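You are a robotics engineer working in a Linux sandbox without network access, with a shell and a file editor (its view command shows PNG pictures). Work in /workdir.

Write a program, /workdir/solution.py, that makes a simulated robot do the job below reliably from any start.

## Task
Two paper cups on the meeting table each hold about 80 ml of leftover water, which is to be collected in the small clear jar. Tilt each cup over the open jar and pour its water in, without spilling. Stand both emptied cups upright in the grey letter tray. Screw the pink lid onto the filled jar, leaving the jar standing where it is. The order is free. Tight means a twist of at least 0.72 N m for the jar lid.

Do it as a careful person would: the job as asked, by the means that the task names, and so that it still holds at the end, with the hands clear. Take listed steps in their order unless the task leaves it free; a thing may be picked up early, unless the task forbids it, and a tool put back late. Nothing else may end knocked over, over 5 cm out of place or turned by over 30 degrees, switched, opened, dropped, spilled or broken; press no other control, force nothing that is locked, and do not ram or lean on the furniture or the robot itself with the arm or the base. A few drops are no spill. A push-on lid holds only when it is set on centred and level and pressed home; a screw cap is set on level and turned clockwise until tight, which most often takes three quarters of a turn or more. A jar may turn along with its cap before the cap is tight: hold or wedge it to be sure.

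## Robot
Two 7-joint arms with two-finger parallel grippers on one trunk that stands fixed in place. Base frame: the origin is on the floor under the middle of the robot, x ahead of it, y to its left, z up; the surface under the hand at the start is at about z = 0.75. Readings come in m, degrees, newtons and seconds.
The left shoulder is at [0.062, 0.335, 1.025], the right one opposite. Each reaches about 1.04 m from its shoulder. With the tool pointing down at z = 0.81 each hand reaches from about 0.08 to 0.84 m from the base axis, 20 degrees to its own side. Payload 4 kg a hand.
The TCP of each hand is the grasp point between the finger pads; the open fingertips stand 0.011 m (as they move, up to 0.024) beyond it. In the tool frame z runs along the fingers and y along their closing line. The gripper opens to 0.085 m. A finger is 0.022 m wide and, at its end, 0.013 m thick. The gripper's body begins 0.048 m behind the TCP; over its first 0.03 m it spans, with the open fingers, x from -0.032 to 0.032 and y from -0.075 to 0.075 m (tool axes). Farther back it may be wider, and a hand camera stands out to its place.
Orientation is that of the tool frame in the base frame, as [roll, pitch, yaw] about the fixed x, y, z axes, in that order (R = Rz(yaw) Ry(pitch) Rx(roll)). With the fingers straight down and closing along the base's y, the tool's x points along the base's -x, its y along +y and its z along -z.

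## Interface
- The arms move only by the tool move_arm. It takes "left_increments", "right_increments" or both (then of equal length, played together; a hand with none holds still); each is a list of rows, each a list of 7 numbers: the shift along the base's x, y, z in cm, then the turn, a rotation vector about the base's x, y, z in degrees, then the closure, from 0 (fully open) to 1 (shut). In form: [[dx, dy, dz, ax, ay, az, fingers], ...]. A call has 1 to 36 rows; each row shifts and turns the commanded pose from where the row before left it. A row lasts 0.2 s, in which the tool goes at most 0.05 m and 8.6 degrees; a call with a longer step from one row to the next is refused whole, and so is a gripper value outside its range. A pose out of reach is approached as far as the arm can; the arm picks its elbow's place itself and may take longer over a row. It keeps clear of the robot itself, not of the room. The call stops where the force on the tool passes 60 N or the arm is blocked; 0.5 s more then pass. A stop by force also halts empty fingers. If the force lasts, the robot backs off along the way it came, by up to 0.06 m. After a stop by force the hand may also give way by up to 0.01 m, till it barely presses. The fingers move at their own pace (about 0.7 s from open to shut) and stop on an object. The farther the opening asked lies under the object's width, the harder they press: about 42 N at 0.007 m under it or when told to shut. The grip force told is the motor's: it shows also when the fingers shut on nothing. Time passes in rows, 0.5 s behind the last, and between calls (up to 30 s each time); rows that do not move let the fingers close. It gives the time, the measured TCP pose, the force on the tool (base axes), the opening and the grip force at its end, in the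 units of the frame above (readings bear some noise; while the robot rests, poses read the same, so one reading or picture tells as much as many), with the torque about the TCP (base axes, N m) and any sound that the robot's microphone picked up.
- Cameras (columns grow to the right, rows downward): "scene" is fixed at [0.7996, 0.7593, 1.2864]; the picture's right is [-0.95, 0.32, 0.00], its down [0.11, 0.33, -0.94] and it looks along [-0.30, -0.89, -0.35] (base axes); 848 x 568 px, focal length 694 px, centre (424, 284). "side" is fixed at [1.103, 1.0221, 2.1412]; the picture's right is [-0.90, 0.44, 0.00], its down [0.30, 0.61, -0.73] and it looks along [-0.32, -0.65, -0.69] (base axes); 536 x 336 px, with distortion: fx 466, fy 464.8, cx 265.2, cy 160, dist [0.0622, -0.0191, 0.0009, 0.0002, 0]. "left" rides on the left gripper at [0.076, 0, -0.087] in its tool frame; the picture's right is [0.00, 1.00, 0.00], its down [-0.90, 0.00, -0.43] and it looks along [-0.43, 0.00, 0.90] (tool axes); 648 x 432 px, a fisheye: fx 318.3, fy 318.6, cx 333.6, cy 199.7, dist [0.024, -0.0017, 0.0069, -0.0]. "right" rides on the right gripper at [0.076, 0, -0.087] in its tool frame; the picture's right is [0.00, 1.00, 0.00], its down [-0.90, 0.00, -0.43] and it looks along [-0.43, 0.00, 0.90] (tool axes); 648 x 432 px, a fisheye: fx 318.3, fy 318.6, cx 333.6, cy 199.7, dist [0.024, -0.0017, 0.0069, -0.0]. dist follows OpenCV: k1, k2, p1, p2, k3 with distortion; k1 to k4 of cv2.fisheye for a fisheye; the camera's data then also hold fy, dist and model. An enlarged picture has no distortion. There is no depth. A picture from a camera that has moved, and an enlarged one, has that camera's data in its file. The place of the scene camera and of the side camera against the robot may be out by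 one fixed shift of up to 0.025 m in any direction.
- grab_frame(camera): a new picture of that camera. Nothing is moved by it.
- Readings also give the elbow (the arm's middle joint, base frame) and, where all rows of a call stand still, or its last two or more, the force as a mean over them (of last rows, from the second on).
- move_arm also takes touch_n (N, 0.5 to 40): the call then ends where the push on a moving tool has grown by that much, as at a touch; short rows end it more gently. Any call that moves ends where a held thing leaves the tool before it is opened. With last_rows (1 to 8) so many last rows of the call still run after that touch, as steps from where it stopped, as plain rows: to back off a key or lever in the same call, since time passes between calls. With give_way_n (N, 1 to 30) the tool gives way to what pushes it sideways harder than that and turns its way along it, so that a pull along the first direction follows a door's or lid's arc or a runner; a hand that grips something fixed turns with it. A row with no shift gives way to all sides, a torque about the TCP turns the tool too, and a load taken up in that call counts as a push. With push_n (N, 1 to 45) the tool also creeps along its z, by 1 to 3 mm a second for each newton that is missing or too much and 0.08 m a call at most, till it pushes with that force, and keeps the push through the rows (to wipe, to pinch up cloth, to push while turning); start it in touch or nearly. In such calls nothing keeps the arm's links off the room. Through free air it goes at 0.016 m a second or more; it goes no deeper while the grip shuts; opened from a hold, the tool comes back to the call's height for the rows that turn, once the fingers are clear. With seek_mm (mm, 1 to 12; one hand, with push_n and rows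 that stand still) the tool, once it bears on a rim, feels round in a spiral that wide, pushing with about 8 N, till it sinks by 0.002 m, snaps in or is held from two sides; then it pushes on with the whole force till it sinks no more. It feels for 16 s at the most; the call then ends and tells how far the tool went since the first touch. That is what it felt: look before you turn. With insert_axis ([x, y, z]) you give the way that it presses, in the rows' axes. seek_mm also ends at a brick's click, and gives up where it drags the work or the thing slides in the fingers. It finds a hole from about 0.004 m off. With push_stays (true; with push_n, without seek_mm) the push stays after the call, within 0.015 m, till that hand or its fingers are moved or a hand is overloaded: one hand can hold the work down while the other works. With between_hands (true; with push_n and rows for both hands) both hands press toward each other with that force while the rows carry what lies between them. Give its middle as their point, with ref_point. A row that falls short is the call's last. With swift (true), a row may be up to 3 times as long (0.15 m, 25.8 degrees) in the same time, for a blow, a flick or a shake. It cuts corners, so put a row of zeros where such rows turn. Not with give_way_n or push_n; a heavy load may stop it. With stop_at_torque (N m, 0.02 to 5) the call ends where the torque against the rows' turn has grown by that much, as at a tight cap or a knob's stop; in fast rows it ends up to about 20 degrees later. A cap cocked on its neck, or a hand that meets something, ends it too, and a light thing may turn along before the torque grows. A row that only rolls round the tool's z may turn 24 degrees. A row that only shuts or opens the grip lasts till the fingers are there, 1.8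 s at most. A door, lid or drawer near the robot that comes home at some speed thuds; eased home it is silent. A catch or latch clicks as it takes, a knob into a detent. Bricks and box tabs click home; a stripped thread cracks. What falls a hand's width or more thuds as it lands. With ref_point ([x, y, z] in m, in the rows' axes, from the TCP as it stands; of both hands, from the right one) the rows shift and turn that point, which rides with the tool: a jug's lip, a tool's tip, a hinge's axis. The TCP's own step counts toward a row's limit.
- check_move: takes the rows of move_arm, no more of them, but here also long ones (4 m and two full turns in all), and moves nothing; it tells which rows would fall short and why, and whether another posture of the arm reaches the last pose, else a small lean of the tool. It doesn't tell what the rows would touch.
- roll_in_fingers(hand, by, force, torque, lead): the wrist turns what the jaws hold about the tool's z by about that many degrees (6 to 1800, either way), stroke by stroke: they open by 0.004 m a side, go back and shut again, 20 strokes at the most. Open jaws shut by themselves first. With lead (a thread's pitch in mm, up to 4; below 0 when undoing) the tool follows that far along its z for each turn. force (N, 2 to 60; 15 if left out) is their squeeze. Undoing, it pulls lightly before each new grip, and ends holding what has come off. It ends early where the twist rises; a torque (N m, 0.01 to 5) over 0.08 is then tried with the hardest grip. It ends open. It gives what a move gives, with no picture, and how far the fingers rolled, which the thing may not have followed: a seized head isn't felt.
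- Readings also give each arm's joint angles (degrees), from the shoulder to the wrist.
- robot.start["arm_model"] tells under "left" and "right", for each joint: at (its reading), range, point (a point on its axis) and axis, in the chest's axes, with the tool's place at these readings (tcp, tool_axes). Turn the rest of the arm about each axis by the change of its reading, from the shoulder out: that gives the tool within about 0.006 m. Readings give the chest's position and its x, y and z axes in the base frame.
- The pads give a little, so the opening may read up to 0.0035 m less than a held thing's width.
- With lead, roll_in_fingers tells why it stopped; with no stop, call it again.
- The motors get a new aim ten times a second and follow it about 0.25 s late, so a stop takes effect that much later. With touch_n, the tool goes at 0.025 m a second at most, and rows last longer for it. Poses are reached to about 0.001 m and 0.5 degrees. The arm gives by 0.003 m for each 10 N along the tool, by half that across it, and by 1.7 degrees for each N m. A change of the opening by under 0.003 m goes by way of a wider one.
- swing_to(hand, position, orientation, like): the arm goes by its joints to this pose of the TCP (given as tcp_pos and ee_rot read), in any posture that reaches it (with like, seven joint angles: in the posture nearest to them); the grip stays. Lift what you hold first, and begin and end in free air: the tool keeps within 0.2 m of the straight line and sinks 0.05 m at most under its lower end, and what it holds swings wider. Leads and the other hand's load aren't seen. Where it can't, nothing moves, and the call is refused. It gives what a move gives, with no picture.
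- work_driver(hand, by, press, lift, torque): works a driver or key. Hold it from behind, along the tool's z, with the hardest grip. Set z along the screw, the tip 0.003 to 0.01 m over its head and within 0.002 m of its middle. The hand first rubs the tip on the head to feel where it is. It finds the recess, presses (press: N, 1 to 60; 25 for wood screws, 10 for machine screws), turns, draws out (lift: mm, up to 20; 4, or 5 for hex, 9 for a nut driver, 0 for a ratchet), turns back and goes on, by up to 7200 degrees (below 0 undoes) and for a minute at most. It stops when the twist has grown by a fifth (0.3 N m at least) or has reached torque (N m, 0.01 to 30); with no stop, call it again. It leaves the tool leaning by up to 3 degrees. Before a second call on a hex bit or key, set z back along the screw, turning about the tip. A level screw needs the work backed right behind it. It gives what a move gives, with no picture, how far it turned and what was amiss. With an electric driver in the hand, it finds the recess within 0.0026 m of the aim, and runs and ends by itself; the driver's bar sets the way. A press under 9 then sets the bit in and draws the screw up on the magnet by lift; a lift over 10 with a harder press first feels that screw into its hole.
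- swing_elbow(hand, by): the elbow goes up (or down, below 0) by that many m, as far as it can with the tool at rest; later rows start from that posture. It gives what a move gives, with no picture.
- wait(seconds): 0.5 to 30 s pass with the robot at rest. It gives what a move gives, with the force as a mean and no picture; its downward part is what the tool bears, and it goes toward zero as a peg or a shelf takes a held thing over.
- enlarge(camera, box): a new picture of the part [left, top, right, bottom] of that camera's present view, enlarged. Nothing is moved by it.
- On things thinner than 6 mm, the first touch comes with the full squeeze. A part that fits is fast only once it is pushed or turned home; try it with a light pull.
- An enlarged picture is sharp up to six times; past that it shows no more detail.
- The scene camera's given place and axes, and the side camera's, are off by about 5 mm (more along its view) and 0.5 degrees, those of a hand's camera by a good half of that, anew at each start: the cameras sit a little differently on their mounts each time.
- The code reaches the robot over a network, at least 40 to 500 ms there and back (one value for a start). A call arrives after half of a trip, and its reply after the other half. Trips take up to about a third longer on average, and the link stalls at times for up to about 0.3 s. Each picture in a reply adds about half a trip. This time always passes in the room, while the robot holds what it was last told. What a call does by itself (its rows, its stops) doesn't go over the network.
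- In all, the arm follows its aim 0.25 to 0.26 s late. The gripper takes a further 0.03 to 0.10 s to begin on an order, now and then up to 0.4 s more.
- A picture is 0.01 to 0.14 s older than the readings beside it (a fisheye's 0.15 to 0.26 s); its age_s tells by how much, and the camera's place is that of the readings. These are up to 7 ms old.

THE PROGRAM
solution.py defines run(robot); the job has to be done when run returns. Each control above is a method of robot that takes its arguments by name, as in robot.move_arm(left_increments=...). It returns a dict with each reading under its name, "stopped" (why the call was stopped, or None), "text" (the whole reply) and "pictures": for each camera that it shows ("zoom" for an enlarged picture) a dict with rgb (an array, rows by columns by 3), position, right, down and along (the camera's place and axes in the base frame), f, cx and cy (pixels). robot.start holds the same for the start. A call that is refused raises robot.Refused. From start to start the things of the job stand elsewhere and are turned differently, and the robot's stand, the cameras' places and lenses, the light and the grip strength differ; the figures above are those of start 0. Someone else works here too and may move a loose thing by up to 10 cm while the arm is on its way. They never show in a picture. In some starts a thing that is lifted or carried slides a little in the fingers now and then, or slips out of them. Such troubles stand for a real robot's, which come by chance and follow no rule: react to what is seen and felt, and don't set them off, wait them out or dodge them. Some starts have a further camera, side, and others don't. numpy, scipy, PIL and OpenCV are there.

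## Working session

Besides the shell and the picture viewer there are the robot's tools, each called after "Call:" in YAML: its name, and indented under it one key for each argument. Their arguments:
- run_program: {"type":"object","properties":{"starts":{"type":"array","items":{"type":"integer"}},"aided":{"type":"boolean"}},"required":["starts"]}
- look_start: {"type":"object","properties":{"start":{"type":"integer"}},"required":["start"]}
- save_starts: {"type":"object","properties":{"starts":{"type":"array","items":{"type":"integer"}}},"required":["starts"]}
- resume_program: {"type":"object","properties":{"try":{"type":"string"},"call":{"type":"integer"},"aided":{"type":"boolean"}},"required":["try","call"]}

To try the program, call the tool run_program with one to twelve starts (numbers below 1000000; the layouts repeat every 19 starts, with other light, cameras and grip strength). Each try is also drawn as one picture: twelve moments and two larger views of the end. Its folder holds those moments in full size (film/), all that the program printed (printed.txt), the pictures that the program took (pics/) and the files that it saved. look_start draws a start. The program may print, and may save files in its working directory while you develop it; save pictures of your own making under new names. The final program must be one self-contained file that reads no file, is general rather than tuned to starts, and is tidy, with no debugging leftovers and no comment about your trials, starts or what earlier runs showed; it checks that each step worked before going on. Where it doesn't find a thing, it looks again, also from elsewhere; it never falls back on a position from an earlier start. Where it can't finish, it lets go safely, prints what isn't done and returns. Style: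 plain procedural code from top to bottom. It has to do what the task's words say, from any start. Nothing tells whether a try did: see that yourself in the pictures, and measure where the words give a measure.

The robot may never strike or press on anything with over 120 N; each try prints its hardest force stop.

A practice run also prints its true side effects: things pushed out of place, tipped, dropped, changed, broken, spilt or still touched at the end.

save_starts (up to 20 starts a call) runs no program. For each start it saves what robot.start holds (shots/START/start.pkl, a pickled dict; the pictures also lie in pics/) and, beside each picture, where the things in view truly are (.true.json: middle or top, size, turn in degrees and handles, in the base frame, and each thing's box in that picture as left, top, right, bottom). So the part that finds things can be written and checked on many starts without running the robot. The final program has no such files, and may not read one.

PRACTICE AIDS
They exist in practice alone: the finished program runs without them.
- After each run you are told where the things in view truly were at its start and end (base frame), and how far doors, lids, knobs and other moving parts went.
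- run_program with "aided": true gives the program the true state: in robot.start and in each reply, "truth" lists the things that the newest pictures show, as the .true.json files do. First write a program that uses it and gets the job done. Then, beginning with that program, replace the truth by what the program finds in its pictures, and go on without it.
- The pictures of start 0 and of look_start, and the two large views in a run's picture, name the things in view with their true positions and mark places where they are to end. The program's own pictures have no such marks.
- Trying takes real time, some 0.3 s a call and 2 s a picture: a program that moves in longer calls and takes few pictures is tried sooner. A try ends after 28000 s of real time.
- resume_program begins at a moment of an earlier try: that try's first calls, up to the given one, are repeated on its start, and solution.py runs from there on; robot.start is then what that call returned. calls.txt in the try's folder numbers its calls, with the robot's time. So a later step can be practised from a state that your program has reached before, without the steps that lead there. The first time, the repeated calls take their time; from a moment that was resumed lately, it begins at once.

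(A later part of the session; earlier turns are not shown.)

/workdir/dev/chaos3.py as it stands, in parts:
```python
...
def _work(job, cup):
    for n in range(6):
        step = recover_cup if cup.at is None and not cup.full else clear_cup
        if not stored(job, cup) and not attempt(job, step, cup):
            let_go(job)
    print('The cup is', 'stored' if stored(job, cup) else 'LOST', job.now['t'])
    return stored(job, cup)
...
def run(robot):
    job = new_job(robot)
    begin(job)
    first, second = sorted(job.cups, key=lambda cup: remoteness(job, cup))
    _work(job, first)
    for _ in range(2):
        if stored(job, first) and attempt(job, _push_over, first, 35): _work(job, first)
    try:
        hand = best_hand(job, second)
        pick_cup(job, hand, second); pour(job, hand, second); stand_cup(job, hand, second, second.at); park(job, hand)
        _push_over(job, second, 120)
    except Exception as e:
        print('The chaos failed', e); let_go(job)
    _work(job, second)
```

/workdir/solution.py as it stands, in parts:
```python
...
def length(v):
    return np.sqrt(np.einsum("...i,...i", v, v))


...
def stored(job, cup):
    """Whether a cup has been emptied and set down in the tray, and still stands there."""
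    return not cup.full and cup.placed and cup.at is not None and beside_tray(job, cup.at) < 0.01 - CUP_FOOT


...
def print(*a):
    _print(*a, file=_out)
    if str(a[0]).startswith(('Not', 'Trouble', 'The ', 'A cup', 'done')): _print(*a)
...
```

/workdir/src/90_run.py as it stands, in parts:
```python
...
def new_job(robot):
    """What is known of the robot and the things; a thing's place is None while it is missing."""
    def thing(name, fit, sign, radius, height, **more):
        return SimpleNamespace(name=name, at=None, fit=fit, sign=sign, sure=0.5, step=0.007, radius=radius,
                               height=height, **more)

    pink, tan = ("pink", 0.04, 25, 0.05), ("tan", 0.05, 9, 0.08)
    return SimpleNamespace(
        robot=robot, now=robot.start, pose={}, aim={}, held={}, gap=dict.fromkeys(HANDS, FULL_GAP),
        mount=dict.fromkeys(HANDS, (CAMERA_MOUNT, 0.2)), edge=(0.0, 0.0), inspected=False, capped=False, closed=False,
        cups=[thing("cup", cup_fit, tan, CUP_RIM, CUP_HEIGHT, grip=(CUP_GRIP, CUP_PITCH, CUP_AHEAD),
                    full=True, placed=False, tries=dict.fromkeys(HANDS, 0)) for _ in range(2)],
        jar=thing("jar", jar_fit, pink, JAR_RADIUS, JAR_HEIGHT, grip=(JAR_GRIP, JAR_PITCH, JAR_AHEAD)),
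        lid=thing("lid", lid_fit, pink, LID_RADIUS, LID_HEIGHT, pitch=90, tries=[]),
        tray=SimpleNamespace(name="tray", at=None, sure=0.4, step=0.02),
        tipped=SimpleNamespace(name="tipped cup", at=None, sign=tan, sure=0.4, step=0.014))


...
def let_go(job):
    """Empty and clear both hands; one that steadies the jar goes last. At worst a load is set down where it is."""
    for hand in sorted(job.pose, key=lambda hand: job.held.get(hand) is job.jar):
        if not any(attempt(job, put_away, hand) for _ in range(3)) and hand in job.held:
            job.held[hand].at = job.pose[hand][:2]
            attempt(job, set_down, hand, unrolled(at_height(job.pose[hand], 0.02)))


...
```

View /workdir/v/a.png

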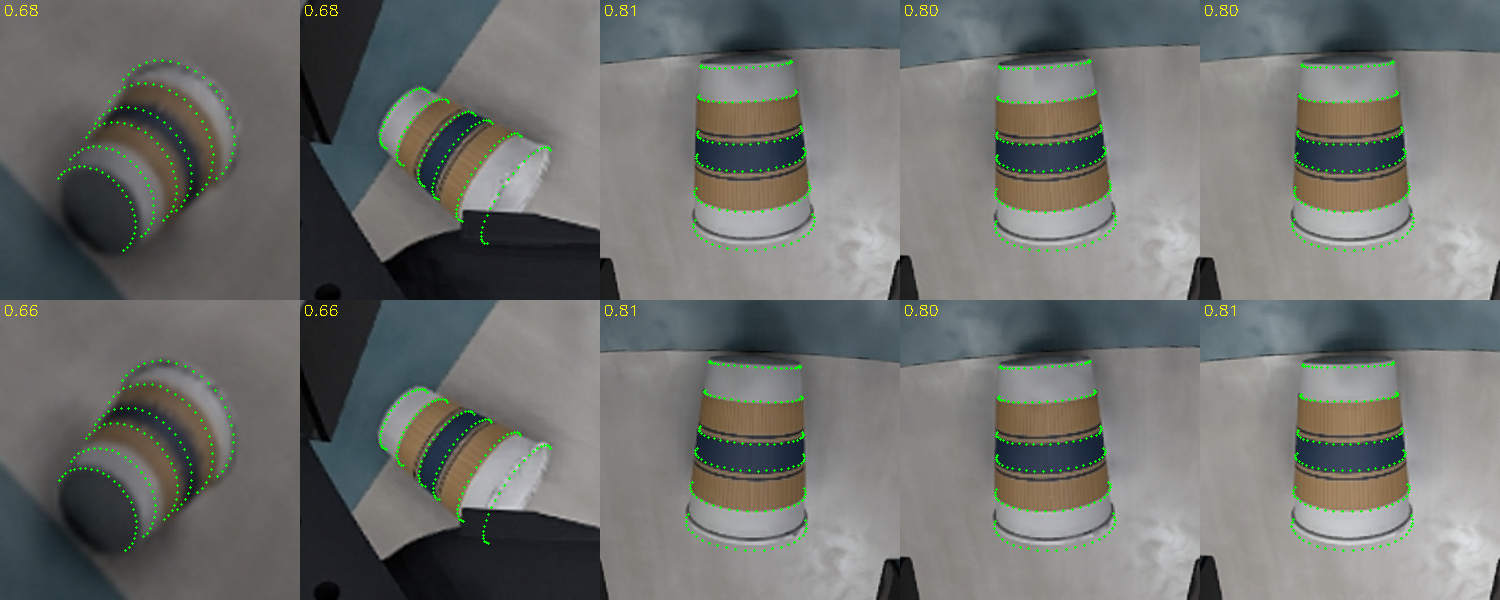

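```bash
cd /workdir; sed -i 's/sign=tan, sure=0.4,/sign=tan, sure=0.45,/' src/90_run.py; cat >> dev/chaos3.py <<'E'
def room_for_next(job, cup, spots): return 25 * length(spots[:, :2])
E
python - <<'E'
s=open('/workdir/dev/chaos3.py').read()
s=s.replace("""            let_go(job)
    print('The cup is'""","""            let_go(job); fails += 1
            if fails > 2: break
    print('The cup is'""").replace("    for n in range(6):\n","    fails = 0\n    for n in range(7):\n")
s=s.replace("    try:\n        hand = best_hand","    if not stored(job, first): return\n    try:\n        hand = best_hand")
open('/workdir/dev/chaos3.py','w').write(s)
E
./build.sh; cat dev/chaos3.py >> solution.py; python -c "import ast;ast.parse(open('solution.py').read())"
cat > dev/tip.sh <<'E'
for d in "$@"; do echo == $d; awk '/chaos pushed/{p=1} /A cup is poured/{p=0} /^The cup is/{print;p=0} p' $d/trace.txt | grep -vE "^search|as_planned|survey done|MOVED|true " | sed -E 's/the force on the tool changed by as much as was asked; the c?o?/touch/; s/\(array\(//g; s/ +/ /g' | awk '/ hold /{if(h++>0)next} !/ hold /{h=0} {print}' | cut -c1-130 | uniq; done
E
```

```text
1547 solution.py
```

Call:
run_program:
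  starts: [2,3,7,8,10,13,15,18]
  aided: true

```text
start 2: the program ran to its end; ended at 757 s after 377 calls; force stops 0; side effects: none; picture: runs/031_start2/film.png
truly, at the start (base frame, m): paper cup middle [0.601, 0.062, 0.806], turned 145.0 degrees; plastic jar middle [0.416, -0.281, 0.796], turned -103.0 degrees; letter tray top [0.961, -0.074, 0.754], turned -35.0 degrees; paper cup middle [0.575, -0.418, 0.806], turned -75.0 degrees; jar lid middle [0.42, -0.15, 0.757], turned -90.0 degrees
truly, at the end (base frame, m): paper cup middle [0.838, -0.129, 0.81], turned 170.0 degrees; plastic jar middle [0.416, -0.281, 0.796], turned -103.0 degrees; letter tray top [0.963, -0.075, 0.754], turned -34.0 degrees; paper cup middle [0.954, -0.137, 0.81], turned -51.0 degrees
truly, parts that move: cable box lid turns from 0 (shut) to 105 (open) degrees: -0 at the start, -0 to -0 on the way, -0 at the end
A cup is poured out: it got 0.96 N lighter.
The cup is stored 158.3
The chaos pushed at 186.7 [ 0.9   -0.144] 5
The cup is stored 314.5
The chaos pushed at 337.9 [ 0.933 -0.135] 27
The cup is stored 454.1
A cup is poured out: it got 0.86 N lighter.
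The chaos pushed at 556.0 [0.6   0.061] -87
Trouble: the left arm stopped: stopped in row 9 (left hand): the held thing left the tool; the commanded pose is now the measured one
Trouble: the cup has slipped from the fingers
The cup is stored 756.8

start 3: the program ran to its end; ended at 759 s after 348 calls; force stops 0; side effects: none; picture: runs/031_start3/film.png
truly, at the start (base frame, m): paper cup middle [0.534, 0.296, 0.806], turned -99.0 degrees; plastic jar middle [0.383, -0.262, 0.796], turned -107.0 degrees; letter tray top [0.972, -0.045, 0.754], turned -103.0 degrees; paper cup middle [0.577, -0.435, 0.806], turned -71.0 degrees; jar lid middle [0.42, -0.15, 0.757], turned -90.0 degrees
truly, at the end (base frame, m): paper cup middle [0.944, -0.106, 0.81], turned -95.0 degrees; plastic jar middle [0.383, -0.262, 0.796], turned -107.0 degrees; letter tray top [0.972, -0.047, 0.754], turned -103.0 degrees; paper cup middle [0.884, -0.015, 0.81], turned -45.0 degrees
truly, parts that move: cable box lid turns from 0 (shut) to 105 (open) degrees: -0 at the start, -0 to -0 on the way, -0 at the end; red pen button slides from 0 (shut) to 5 (open) mm: -0 at the start, -0 to -0 on the way, -0 at the end; white pen button slides from 0 (shut) to 5 (open) mm: -0 at the start, -0 to -0 on the way, -0 at the end; clear pen button slides from 0 (shut) to 5 (open) mm: -0 at the start, -0 to -0 on the way, -0 at the end
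A cup is poured out: it got 0.81 N lighter.
The cup is stored 164.1
The chaos pushed at 190.5 [ 0.882 -0.038] -31
The cup is stored 341.6
The chaos pushed at 366.2 [ 0.882 -0.014] 40
The cup is stored 435.8
A cup is poured out: it got 0.79 N lighter.
The chaos pushed at 609.1 [0.537 0.303] 22
The cup is stored 759.1

start 7: the program ran to its end; ended at 808 s after 399 calls; force stops 0; side effects: none; picture: runs/031_start7/film.png
truly, at the start (base frame, m): paper cup middle [0.546, 0.25, 0.806], turned 20.0 degrees; plastic jar middle [0.524, -0.166, 0.796], turned -159.0 degrees; letter tray top [0.821, 0.094, 0.754], turned -147.0 degrees; paper cup middle [0.506, -0.325, 0.806], turned 51.0 degrees; jar lid middle [0.42, -0.15, 0.757], turned -90.0 degrees
truly, at the end (base frame, m): paper cup middle [0.894, 0.052, 0.81], turned -20.0 degrees; plastic jar middle [0.524, -0.166, 0.796], turned -159.0 degrees; letter tray top [0.821, 0.094, 0.754], turned -147.0 degrees; paper cup middle [0.754, 0.142, 0.81], turned -7.0 degrees
truly, parts that move: cable box lid turns from 0 (shut) to 105 (open) degrees: -0 at the start, -0 to -0 on the way, -0 at the end; white pen button slides from 0 (shut) to 5 (open) mm: -0 at the start, -0 to -0 on the way, -0 at the end; red pen button slides from 0 (shut) to 5 (open) mm: -0 at the start, -0 to -0 on the way, -0 at the end; clear pen button slides from 0 (shut) to 5 (open) mm: -0 at the start, -0 to -0 on the way, -0 at the end
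A cup is poured out: it got 0.78 N lighter.
The cup is stored 164.2
The chaos pushed at 193.8 [0.755 0.142] 24
Trouble: the cup keeps sliding in the fingers
The cup is stored 364.0
The chaos pushed at 396.9 [0.758 0.14 ] 11
Trouble: the cup keeps sliding in the fingers
The cup is stored 581.9
A cup is poured out: it got 0.62 N lighter.
The chaos pushed at 720.3 [0.548 0.251] 42
The cup is stored 808.2

start 8: the program ran to its end; ended at 841 s after 410 calls; force stops 0; side effects: none; picture: runs/031_start8/film.png
truly, at the start (base frame, m): paper cup middle [0.604, 0.142, 0.806], turned -137.0 degrees; plastic jar middle [0.466, -0.259, 0.796], turned -59.0 degrees; letter tray top [0.907, -0.326, 0.754], turned -146.0 degrees; paper cup middle [0.411, -0.474, 0.806], turned -165.0 degrees; jar lid middle [0.37, -0.2, 0.757], turned -90.0 degrees
truly, at the end (base frame, m): paper cup middle [0.786, -0.27, 0.81], turned -126.0 degrees; plastic jar middle [0.466, -0.259, 0.796], turned -59.0 degrees; letter tray top [0.907, -0.326, 0.754], turned -146.0 degrees; paper cup middle [0.903, -0.256, 0.81], turned -159.0 degrees
truly, parts that move: cable box lid turns from 0 (shut) to 105 (open) degrees: -0 at the start, -0 to -0 on the way, -0 at the end; white pen button slides from 0 (shut) to 5 (open) mm: -0 at the start, -0 to -0 on the way, -0 at the end
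A cup is poured out: it got 0.63 N lighter.
The cup is stored 155.7
The chaos pushed at 182.7 [ 0.835 -0.27 ] -41
The cup is stored 352.5
The chaos pushed at 380.2 [ 0.831 -0.265] -40
The cup is stored 527.7
A cup is poured out: it got 0.94 N lighter.
The chaos pushed at 656.4 [0.606 0.142] -81
The cup is stored 841.4

start 10: the program ran to its end; ended at 819 s after 365 calls; force stops 0; side effects: none; picture: runs/031_start10/film.png
truly, at the start (base frame, m): paper cup middle [0.619, 0.263, 0.806], turned 141.0 degrees; plastic jar middle [0.619, -0.099, 0.796], turned 0.0 degrees; letter tray top [0.855, -0.271, 0.754], turned -109.0 degrees; paper cup middle [0.558, -0.457, 0.806], turned 162.0 degrees; jar lid middle [0.42, -0.15, 0.757], turned -90.0 degrees
truly, at the end (base frame, m): paper cup middle [0.877, -0.312, 0.81], turned -168.0 degrees; plastic jar middle [0.619, -0.099, 0.796], turned 0.0 degrees; letter tray top [0.855, -0.271, 0.754], turned -109.0 degrees; paper cup middle [0.768, -0.227, 0.81], turned -158.0 degrees
truly, parts that move: cable box lid turns from 0 (shut) to 105 (open) degrees: -0 at the start, -0 to -0 on the way, -0 at the end
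A cup is poured out: it got 0.89 N lighter.
The cup is stored 160.7
The chaos pushed at 203.0 [ 0.761 -0.246] -9
The cup is stored 369.0
The chaos pushed at 402.5 [ 0.767 -0.25 ] -24
The cup is stored 561.4
A cup is poured out: it got 0.68 N lighter.
The chaos pushed at 677.6 [0.618 0.264] -73
The cup is stored 819.0

start 13: the program ran to its end; ended at 883 s after 446 calls; force stops 0; side effects: none; picture: runs/031_start13/film.png
truly, at the start (base frame, m): paper cup middle [0.605, 0.272, 0.806], turned -143.0 degrees; plastic jar middle [0.763, 0.092, 0.796], turned 32.0 degrees; letter tray top [0.912, -0.177, 0.754], turned 78.0 degrees; paper cup middle [0.789, -0.401, 0.806], turned 98.0 degrees; jar lid middle [0.62, -0.05, 0.757], turned -90.0 degrees
truly, at the end (base frame, m): paper cup middle [0.84, -0.114, 0.81], turned 43.0 degrees; plastic jar middle [0.763, 0.092, 0.796], turned 32.0 degrees; letter tray top [0.919, -0.18, 0.754], turned 79.0 degrees; paper cup middle [0.797, -0.227, 0.81], turned -24.0 degrees
truly, parts that move: cable box lid turns from 0 (shut) to 105 (open) degrees: -0 at the start, -0 to -0 on the way, -0 at the end
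A cup is poured out: it got 0.76 N lighter.
The cup is stored 170.7
The chaos pushed at 191.2 [ 0.852 -0.135] 42
The cup is stored 374.8
The chaos pushed at 399.1 [ 0.802 -0.098] -51
Trouble: the cup keeps sliding in the fingers
The cup is stored 573.8
A cup is poured out: it got 0.64 N lighter.
The chaos pushed at 689.0 [ 0.785 -0.405] 62
The cup is stored 883.4

start 15: the program ran to its end; ended at 924 s after 401 calls; force stops 0; side effects: none; picture: runs/031_start15/film.png
truly, at the start (base frame, m): paper cup middle [0.262, 0.533, 0.806], turned -123.0 degrees; plastic jar middle [0.543, 0.362, 0.796], turned -60.0 degrees; letter tray top [0.585, 0.866, 0.754], turned -162.0 degrees; paper cup middle [0.81, 0.326, 0.806], turned -16.0 degrees; jar lid middle [0.438, 0.438, 0.757], turned -45.0 degrees
truly, at the end (base frame, m): paper cup middle [0.566, 0.816, 0.81], turned -172.0 degrees; plastic jar middle [0.543, 0.362, 0.796], turned -60.0 degrees; letter tray top [0.587, 0.864, 0.754], turned -161.0 degrees; paper cup middle [0.509, 0.935, 0.81], turned 119.0 degrees
truly, parts that move: cable box lid turns from 0 (shut) to 105 (open) degrees: -0 at the start, -0 to -0 on the way, -0 at the end
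A cup is poured out: it got 0.95 N lighter.
The cup is stored 252.8
The chaos pushed at 278.8 [0.567 0.825] 33
The cup is stored 458.1
The chaos pushed at 478.1 [0.569 0.764] 6
The cup is stored 614.0
A cup is poured out: it got 0.72 N lighter.
The chaos pushed at 815.9 [0.32  0.535] 102
The cup is stored 924.3

start 18: the program ran to its end; ended at 734 s after 356 calls; force stops 0; side effects: none; picture: runs/031_start18/film.png
truly, at the start (base frame, m): paper cup middle [0.384, 0.012, 0.806], turned 64.0 degrees; plastic jar middle [0.503, 0.018, 0.796], turned 93.0 degrees; letter tray top [0.834, 0.028, 0.754], turned 114.0 degrees; paper cup middle [0.591, -0.41, 0.806], turned -60.0 degrees; jar lid middle [0.42, -0.15, 0.757], turned -90.0 degrees
truly, at the end (base frame, m): paper cup middle [0.742, 0.029, 0.81], turned 74.0 degrees; plastic jar middle [0.503, 0.018, 0.796], turned 93.0 degrees; letter tray top [0.835, 0.026, 0.754], turned 115.0 degrees; paper cup middle [0.852, 0.11, 0.81], turned 0.0 degrees
truly, parts that move: cable box lid turns from 0 (shut) to 105 (open) degrees: -0 at the start, -0 to -0 on the way, -0 at the end
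A cup is poured out: it got 0.88 N lighter.
The cup is stored 170.6
The chaos pushed at 194.0 [0.719 0.029] 46
The cup is stored 334.8
The chaos pushed at 356.1 [ 0.777 -0.008] -54
The cup is stored 415.0
A cup is poured out: it got 0.95 N lighter.
The chaos pushed at 559.0 [ 0.594 -0.411] -55
The cup is stored 734.3
```

```bash
cd /workdir; sh dev/tip.sh runs/031_start7 | head -48; sh dev/tip.sh runs/031_start13 | sed -n '1,75p'; sh dev/tip.sh runs/031_start2 | tail -32
```

```text
== runs/031_start7
The cup is stored 164.2
The chaos pushed at 193.8 [0.755 0.142] 24
 tipped [ 0.281 -0.017 -111.038 49.836] 0.44 []
209.3 plan right [ 0.83 0.17 0.82 33.34 22. 0. ] effort 2.4 best 2.4
217.2 pinch [ 0.821 0.17 0.818 33.344 22. 0. ] 0.071 4.6
219.2 hold right [ 3. -0.5 -1.7] lean 21.3 fit 0.57 grip 0.071 4.0
224.2 STOP right stopped in row 19 (right hand): touch[ 0.821 0.17 0.819 33.507 22. 0. ] [0.0, 0.8, 2.0]
232.5 plan right [ 0.82 0.17 0.82 33.66 22. 0. ] effort 2.4 best 2.4
240.7 pinch [ 0.823 0.173 0.818 33.659 22. 0. ] 0.0706 4.8
242.5 hold right [ 2.1 -0.2 -0.8] lean 21.2 fit 0.59 grip 0.0706 5.3
247.8 STOP right stopped in row 21 (right hand): touch[ 0.822 0.172 0.819 33.607 22. 0. ] [0.4, -0.2, 1.6]
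256.1 plan right [ 0.83 0.17 0.82 33.72 22. 0. ] effort 2.4 best 2.4
264.1 pinch [ 0.825 0.174 0.818 33.72 22. 0. ] 0.0707 5.2
265.9 hold right [ 3.1 -0.4 -1.1] lean 21.3 fit 0.58 grip 0.0699 4.7
270.9 STOP right stopped in row 20 (right hand): touch[ 0.825 0.174 0.819 33.607 22. 0. ] [-0.5, 0.6, 0.3]
279.2 plan right [ 0.83 0.18 0.82 33.7 22. 0. ] effort 2.2 best 2.2
287.4 pinch [ 0.828 0.176 0.818 33.697 22. 0. ] 0.0703 5.3
289.2 hold right [ 2.3 -0.5 -1.3] lean 21.1 fit 0.59 grip 0.0703 4.8
294.1 STOP right stopped in row 19 (right hand): touch[ 0.828 0.176 0.82 33.515 22. 0. ] [-0.5, 0.4, 0.4]
Trouble: the cup keeps sliding in the fingers
322.2 plan left [ 0.84 0.18 0.82 -35.2 14. 0. ] effort 1.8 best 1.8
329.7 pinch [ 0.836 0.181 0.818 -35.2 14. 0. ] 0.0705 5.4
331.5 hold left [ 2.9 -0.2 -3. ] lean 12.5 fit 0.59 grip 0.0705 4.7
340.7 plan left [ 0.71 0.2 0.97 -53.38 20.62 0. ] effort 20.5 best 20.5
343.5 hold left [ 2.9 -0.1 -2.6] lean 12.6 fit 0.63 grip 0.0705 5.1
351.8 STOP left stopped in row 10 (left hand): touch [ 0.756 0.14 0.823 -53.581 20.544 0. ] [-0.1, 0.2, 0.7]
The cup is stored 364.0
The chaos pushed at 396.9 [0.758 0.14 ] 11
 tipped [ 0.282 -0.015 -111.201 52.632] 0.43 []
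410.2 plan right [ 0.79 0.14 0.82 20.91 29. 0. ] effort 3.4 best 3.4
417.7 pinch [ 0.785 0.144 0.818 20.912 29. 0. ] 0.0708 4.2
419.5 hold right [9.4 0. 0.1] lean 23.3 fit 0.29 grip 0.0708 3.9
424.2 STOP right stopped in row 18 (right hand): touch[ 0.786 0.143 0.821 20.862 29. 0. ] [-0.8, -0.7, 1.0]
443.5 plan right [ 0.79 0.15 0.82 15.27 29. 0. ] effort 3.4 best 3.4
451.0 pinch [ 0.789 0.146 0.818 15.274 29. 0. ] 0.0702 4.9
452.8 hold right [ 0.9 -0.2 0.2] lean 28.0 fit 0.35 grip 0.0699 4.5
457.8 STOP right stopped in row 20 (right hand): touch[ 0.788 0.146 0.819 15.213 29. 0. ] [-0.5, -0.5, -0.9]
467.7 plan right [ 0.79 0.15 0.82 21.22 29. 0. ] effort 3.4 best 3.4
475.3 pinch [ 0.791 0.146 0.818 21.221 29. 0. ] 0.0705 5.5
477.1 hold right [-0.1 -0. 0.5] lean 26.1 fit 0.33 grip 0.0699 5.2
481.8 STOP right stopped in row 19 (right hand): touch[ 0.792 0.146 0.82 21.237 29. 0. ] [0.1, -0.9, 1.0]
492.3 plan right [ 0.8 0.15 0.82 3.27 22. 0. ] effort 3.4 best 3.4
499.8 pinch [ 0.798 0.152 0.818 3.265 22. 0. ] 0.0705 4.7
501.6 hold right [ 1.7 -0.3 -2.6] lean 21.3 fit 0.52 grip 0.0705 3.7
506.3 STOP right stopped in row 19 (right hand): touch[ 0.798 0.151 0.82 3.393 22. 0. ] [0.7, 0.8, 0.4]
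Trouble: the cup keeps sliding in the fingers
542.2 plan left [ 0.81 0.15 0.82 -43.8 14. 0. ] effort 1.0 best 1.0
== runs/031_start13
The cup is stored 170.7
The chaos pushed at 191.2 [ 0.852 -0.135] 42
 tipped [ 0.951 -0.245 -23.491 81.632] 0.74 [[ 0.934, -0.248, 0.79 ]), 83)]
210.9 plan right [ 0.92 -0.23 0.78 -23.49 35.63 0. ] effort 10.3 best 10.3
 tipped [ 0.945 -0.253 -22.873 82. ] 0.94 [[ 0.934, -0.248, 0.79 ]), 83)]
 tipped [ 0.945 -0.254 -23.491 81.538] 0.86 [[ 0.934, -0.248, 0.79 ]), 83)]
220.4 STOP right stopped in row 15 (right hand): touch[ 0.904 -0.236 0.796 -23.514 35.538 0. ] [0.8, 1.6, 3.1]
227.0 pinch [ 0.904 -0.236 0.796 -23.514 35.538 0. ] 0.0645 1.2
243.9 plan right [ 0.58 0.26 0.81 49.46 36. 0. ] effort 0.3 best 0.3
249.9 STOP right stopped in row 15 (right hand): touch[ 0.603 0.294 0.789 49.505 36. 0. ] [-0.2, -0.3, 0.5]
 tipped [ 0.639 0.337 52.797 82. ] 0.75 [[0.632, 0.329, 0.786]), 83)]
285.7 plan left [ 0.64 0.34 0.79 52.8 76. 0. ] effort 1.3 best 1.3
 tipped [ 0.639 0.337 51.622 82. ] 0.84 [[0.632, 0.329, 0.786]), 83)]
 tipped [ 0.707 0.337 -139.708 82. ] 0.76 [[0.714, 0.346, 0.786]), 83)]
305.8 plan left [ 0.71 0.34 0.79 -129.71 96. 0. ] effort 4.6 best 4.6
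 tipped [ 0.705 0.339 -139.622 82. ] 0.66 [[0.714, 0.346, 0.786]), 83)]
 tipped [ 0.702 0.336 -140.463 80.259] 0.61 [[0.714, 0.346, 0.786]), 83)]
316.1 pinch [ 0.702 0.336 0.789 -130.463 94.259 0. ] 0.0714 7.8
320.4 hold left [ 4.4 0.3 -12.6] lean 11.5 fit 0.44 grip 0.0706 7.6
343.0 plan left [ 0.77 -0.08 0.97 -30.89 26.5 0. ] effort 23.6 best 23.6
346.5 hold left [ 4.8 0.2 -13.6] lean 11.3 fit 0.37 grip 0.0706 7.6
355.0 STOP left stopped in row 11 (left hand): touch [ 0.831 -0.118 0.834 -30.831 26.339 0. ] [-0.6, 0.3, 0.2]
The cup is stored 374.8
The chaos pushed at 399.1 [ 0.802 -0.098] -51
 tipped [ 0.778 -0.365 -70.736 30.179] 0.34 []
406.9 plan right [ 0.85 -0.16 0.82 48.93 22. 0. ] effort 3.3 best 3.3
414.6 pinch [ 0.847 -0.164 0.818 48.929 22. 0. ] 0.0702 5.3
416.4 hold right [ 0.6 0.2 -0.8] lean 21.4 fit 0.51 grip 0.0702 4.4
421.3 STOP right stopped in row 19 (right hand): touch[ 0.847 -0.164 0.819 48.9 22. 0. ] [0.7, -0.2, 1.0]
431.6 plan right [ 0.84 -0.17 0.82 48.77 29. 0. ] effort 3.6 best 3.6
439.4 pinch [ 0.845 -0.166 0.818 48.771 29. 0. ] 0.0703 5.2
441.2 hold right [-1.4 0.3 0.8] lean 28.1 fit 0.31 grip 0.0703 5.3
446.1 STOP right stopped in row 19 (right hand): touch[ 0.845 -0.166 0.819 48.988 29. 0. ] [0.1, 0.4, 0.4]
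454.5 plan right [ 0.85 -0.16 0.82 48.83 29. 0. ] effort 3.6 best 3.6
462.6 pinch [ 0.846 -0.164 0.818 48.831 29. 0. ] 0.0699 4.9
464.4 hold right [-2.5 -0.1 1.9] lean 27.4 fit 0.31 grip 0.0699 6.1
469.3 STOP right stopped in row 19 (right hand): touch[ 0.846 -0.164 0.82 48.625 29. 0. ] [1.0, 0.3, 1.7]
479.3 plan right [ 0.85 -0.16 0.82 48.98 22. 0. ] effort 3.5 best 3.5
487.4 pinch [ 0.85 -0.157 0.818 48.978 22. 0. ] 0.0699 5.1
489.2 hold right [ 0.2 0.2 -0.9] lean 21.5 fit 0.52 grip 0.0699 4.7
494.1 STOP right stopped in row 19 (right hand): touch[ 0.85 -0.157 0.819 48.993 22. 0. ] [0.3, 0.5, 0.6]
Trouble: the cup keeps sliding in the fingers
520.0 plan left [ 0.84 -0.15 0.82 -19.41 29. 0. ] effort 4.6 best 4.6
527.7 pinch [ 0.844 -0.147 0.818 -19.407 29. 0. ] 0.0699 5.8
529.5 hold left [0. 0. 0.] lean 14.0 fit 0.24 grip 0.0699 5.3
swing refused it found no way there; nothing moved [ 0.83 -0.12 0.97] [ 30. 57. 0. 74. 1. -27. -1.]
537.4 plan left [ 0.77 -0.08 0.97 -30.89 29. 0. ] effort 23.4 best 23.4
540.3 hold left [8.9 0.3 0.1] lean 23.5 fit 0.29 grip 0.0699 4.7
swing refused it found no way there; nothing moved [ 0.83 -0.11 0.97] [ 36. 58. 0. 73. -34. -31. 26.]
545.0 plan left [ 0.76 -0.09 0.97 -18.89 31.12 0. ] effort 22.6 best 22.6
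547.6 hold left [2.6 0.6 0.1] lean 26.6 fit 0.33 grip 0.0699 5.4
556.2 STOP left stopped in row 9 (left hand): touch [ 0.831 -0.111 0.825 -18.882 34.865 0. ] [-0.9, 0.4, 0.4]
The cup is stored 573.8
The chaos pushed at 689.0 [ 0.785 -0.405] 62
 tipped [ 0.943 -0.532 7.118 82. ] 0.58 [[ 0.926, -0.536, 0.786]), 83)]
695.7 plan right [ 0.91 -0.54 0.78 7.12 26. 0. ] effort 8.3 best 8.3
 tipped [ 0.938 -0.535 5.462 81.538] 0.82 [[ 0.926, -0.536, 0.786]), 83)]
 tipped [ 0.935 -0.535 5.995 82. ] 0.59 [[ 0.926, -0.536, 0.786]), 83)]
708.7 pinch [ 0.905 -0.538 0.783 5.995 26. 0. ] 0.068 4.2
725.1 plan right [ 0.57 0.3 0.81 49.32 26. 0. ] effort 0.3 best 0.3
 tipped [ 0.626 0.359 48.962 82. ] 0.77 [[0.62 , 0.352, 0.786]), 83)]
763.8 plan left [ 0.63 0.36 0.79 48.96 86. 0. ] effort 1.1 best 1.1
 tipped [ 0.626 0.36 48.627 82. ] 0.76 [[0.62 , 0.352, 0.786]), 83)]
 tipped [ 0.626 0.362 48.345 82. ] 0.6 [[0.62 , 0.352, 0.786]), 83)]
774.6 pinch [ 0.626 0.362 0.787 48.345 86. 0. ] 0.0711 7.2
778.9 hold left [ 8.6 0.2 -4.9] lean 1.7 fit 0.71 grip 0.0706 6.1
795.6 plan left [ 0.71 0.26 0.97 -45.7 2. 0. ] effort 2.6 best 2.6
798.4 hold left [ 8.7 0. -5. ] lean 2.5 fit 0.63 grip 0.0706 6.0
806.0 STOP left stopped in row 7 (left hand): touch [ 0.764 0.208 0.819 -45.6 2.399 0. ] [-0.1, 0.1, 0.4]
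832.4 plan right [ 0.76 0.2 0.81 7.57 14. 0. ] effort 1.4 best 1.4
840.2 pinch [ 0.762 0.206 0.814 7.57 14. 0. ] 0.0703 5.3
842.1 hold right [ 2.4 0.2 -2. ] lean 12.7 fit 0.68 grip 0.0703 5.0
857.0 plan right [ 0.74 -0.25 0.97 22.28 27.83 0. ] effort 24.4 best 24.4
860.5 hold right [ 2.6 0. -0. ] lean 13.2 fit 0.69 grip 0.0704 4.4
 tipped [ 0.642 -0.47 26.586 82. ] 0.71 [[ 0.632, -0.475, 0.787]), 83)]
411.4 pinch [ 0.642 -0.47 0.787 26.586 76. 0. ] 0.0711 6.3
415.6 hold right [18.4 0.1 -7.9] lean -7.8 fit 0.75 grip 0.071 6.4
429.8 plan right [ 0.88 -0.18 0.97 40.2 6.53 0. ] effort 25.3 best 25.3
432.2 hold right [18.5 -0.2 -5.3] lean -7.4 fit 0.71 grip 0.0706 5.1
440.2 STOP right stopped in row 9 (right hand): touch [ 0.937 -0.133 0.824 40.304 7.639 0. ] [0.4, 0.2, 1.5]
The cup is stored 454.1
The chaos pushed at 556.0 [0.6 0.061] -87
 tipped [ 0.619 -0.035 -78.038 82. ] 0.67 [[ 0.616, -0.022, 0.787]), 83)]
573.0 plan left [ 0.62 -0.04 0.79 -78.04 76. 0. ] effort 1.9 best 1.9
 tipped [ 0.618 -0.032 -78.25 82. ] 0.87 [[ 0.616, -0.022, 0.787]), 83)]
 tipped [ 0.618 -0.033 -78.25 81.245] 0.8 [[ 0.616, -0.022, 0.787]), 83)]
584.0 pinch [ 0.618 -0.033 0.788 -78.25 75.245 0. ] 0.0713 7.4
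586.4 STOP left stopped in row 9 (left hand): the held thing left the tool; the commanded pose is now the [ 0.619 -0.034 0.864 -78
Trouble: the left arm stopped: stopped in row 9 (left hand): the held thing left the tool; the commanded pose is now the measured 
Trouble: the cup has slipped from the fingers
 tipped [ 0.629 -0.051 -73.619 80.627] 0.69 [[ 0.625, -0.042, 0.787]), 83)]
626.0 plan left [ 0.63 -0.05 0.79 -73.62 74.63 0. ] effort 1.9 best 1.9
 tipped [ 0.628 -0.052 -71.741 82. ] 0.9 [[ 0.625, -0.042, 0.787]), 83)]
 tipped [ 0.628 -0.053 -71.878 81.245] 0.79 [[ 0.625, -0.042, 0.787]), 83)]
636.6 pinch [ 0.628 -0.053 0.788 -71.878 75.245 0. ] 0.0714 5.9
640.8 hold left [19. -0.5 -7.9] lean -8.2 fit 0.69 grip 0.0715 5.4
659.0 plan left [ 0.52 -0.16 0.97 -71.5 6.5 0. ] effort 3.0 best 3.0
662.5 hold left [19.3 -0.2 -9.1] lean -8.6 fit 0.74 grip 0.0715 5.2
671.1 STOP left stopped in row 13 (left hand): touch [ 0.542 -0.23 0.818 -71.394 6.842 0. ] [0.9, 0.2, -0.4]
707.5 plan right [ 0.53 -0.21 0.81 -39.77 14. 0. ] effort 2.3 best 2.3
714.8 pinch [ 0.535 -0.213 0.814 -39.771 14. 0. ] 0.0713 4.6
716.6 hold right [ 2.8 -0.1 -2.3] lean 12.9 fit 0.71 grip 0.0713 4.2
726.3 plan right [ 0.78 -0.12 0.97 -7.8 27.88 0. ] effort 26.1 best 26.1
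729.3 hold right [ 2.3 -0.1 -1.4] lean 12.8 fit 0.71 grip 0.0707 4.6
737.3 STOP right stopped in row 9 (right hand): touch [ 0.853 -0.131 0.825 -7.758 27.939 0. ] [0.1, 0.4, 0.6]
The cup is stored 756.8
```

```bash
cd /workdir; python - <<'E'
import glob,re
T=[];U=[]
for d in sorted(glob.glob('runs/03[01]*')):
    L=open(d+'/trace.txt').read().split('\n')
    for i,l in enumerate(L):
        if l.startswith('search cup') and L[i+1].strip().startswith('tipped'):
            up=float(l.split()[-1]); m=re.match(r'\s*tipped \[([^\]]*)\] (\S+) (.*)',L[i+1])
            (T if m[3]!='[]' else U).append((up,float(m[2])))
print('truly tipped (upright fit, tipped fit):',sorted(set(T)))
print('upright or unseen:',sorted(set(U)))
E
for d in runs/031*; do sh dev/tip.sh $d | grep -A4 "chaos pushed" | grep -E "tipped" | head -0; done; grep -h " tipped \[" runs/031*/trace.txt | awk '{for(i=1;i<=NF;i++) if($i ~ /\]$/){print $(i+1); break}}' | sort -n | tr '\n' ' '
```

```text
truly tipped (upright fit, tipped fit): [(0.2, 0.77), (0.23, 0.58), (0.25, 0.39), (0.25, 0.46), (0.25, 0.58), (0.25, 0.75), (0.25, 0.88), (0.27, 0.78), (0.29, 0.56), (0.29, 0.57), (0.29, 0.74), (0.3, 0.56), (0.3, 0.74), (0.3, 0.76), (0.32, 0.67), (0.32, 0.72), (0.32, 0.79), (0.33, 0.56), (0.33, 0.67), (0.33, 0.74), (0.33, 0.77), (0.34, 0.64), (0.34, 0.67), (0.34, 0.69), (0.34, 0.72), (0.34, 0.74), (0.34, 0.75), (0.34, 0.76), (0.34, 0.77), (0.34, 0.78), (0.34, 0.79), (0.35, 0.62), (0.35, 0.64), (0.35, 0.65), (0.35, 0.72), (0.35, 0.73), (0.35, 0.77), (0.35, 0.78), (0.37, 0.62), (0.37, 0.63), (0.37, 0.67), (0.38, 0.62), (0.38, 0.63), (0.65, 0.62)]
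upright or unseen: [(0.68, 0.34), (0.68, 0.36), (0.69, 0.43), (0.7, 0.4), (0.71, 0.44), (0.74, 0.45)]
0.34 0.36 0.39 0.43 0.44 0.45 0.46 0.58 0.58 0.58 0.58 0.59 0.6 0.61 0.65 0.66 0.66 0.66 0.67 0.67 0.67 0.69 0.69 0.7 0.7 0.71 0.71 0.71 0.72 0.72 0.72 0.73 0.73 0.74 0.74 0.74 0.74 0.74 0.74 0.74 0.75 0.75 0.75 0.75 0.75 0.75 0.76 0.76 0.76 0.76 0.76 0.76 0.77 0.77 0.77 0.77 0.77 0.77 0.77 0.77 0.77 0.78 0.78 0.78 0.78 0.78 0.78 0.79 0.79 0.79 0.79 0.79 0.8 0.8 0.82 0.82 0.83 0.83 0.84 0.84 0.85 0.86 0.86 0.87 0.87 0.88 0.88 0.88 0.89 0.9 0.9 0.91 0.91 0.92 0.93 0.94 0.95 0.95 0.96 0.98 0.98 
```

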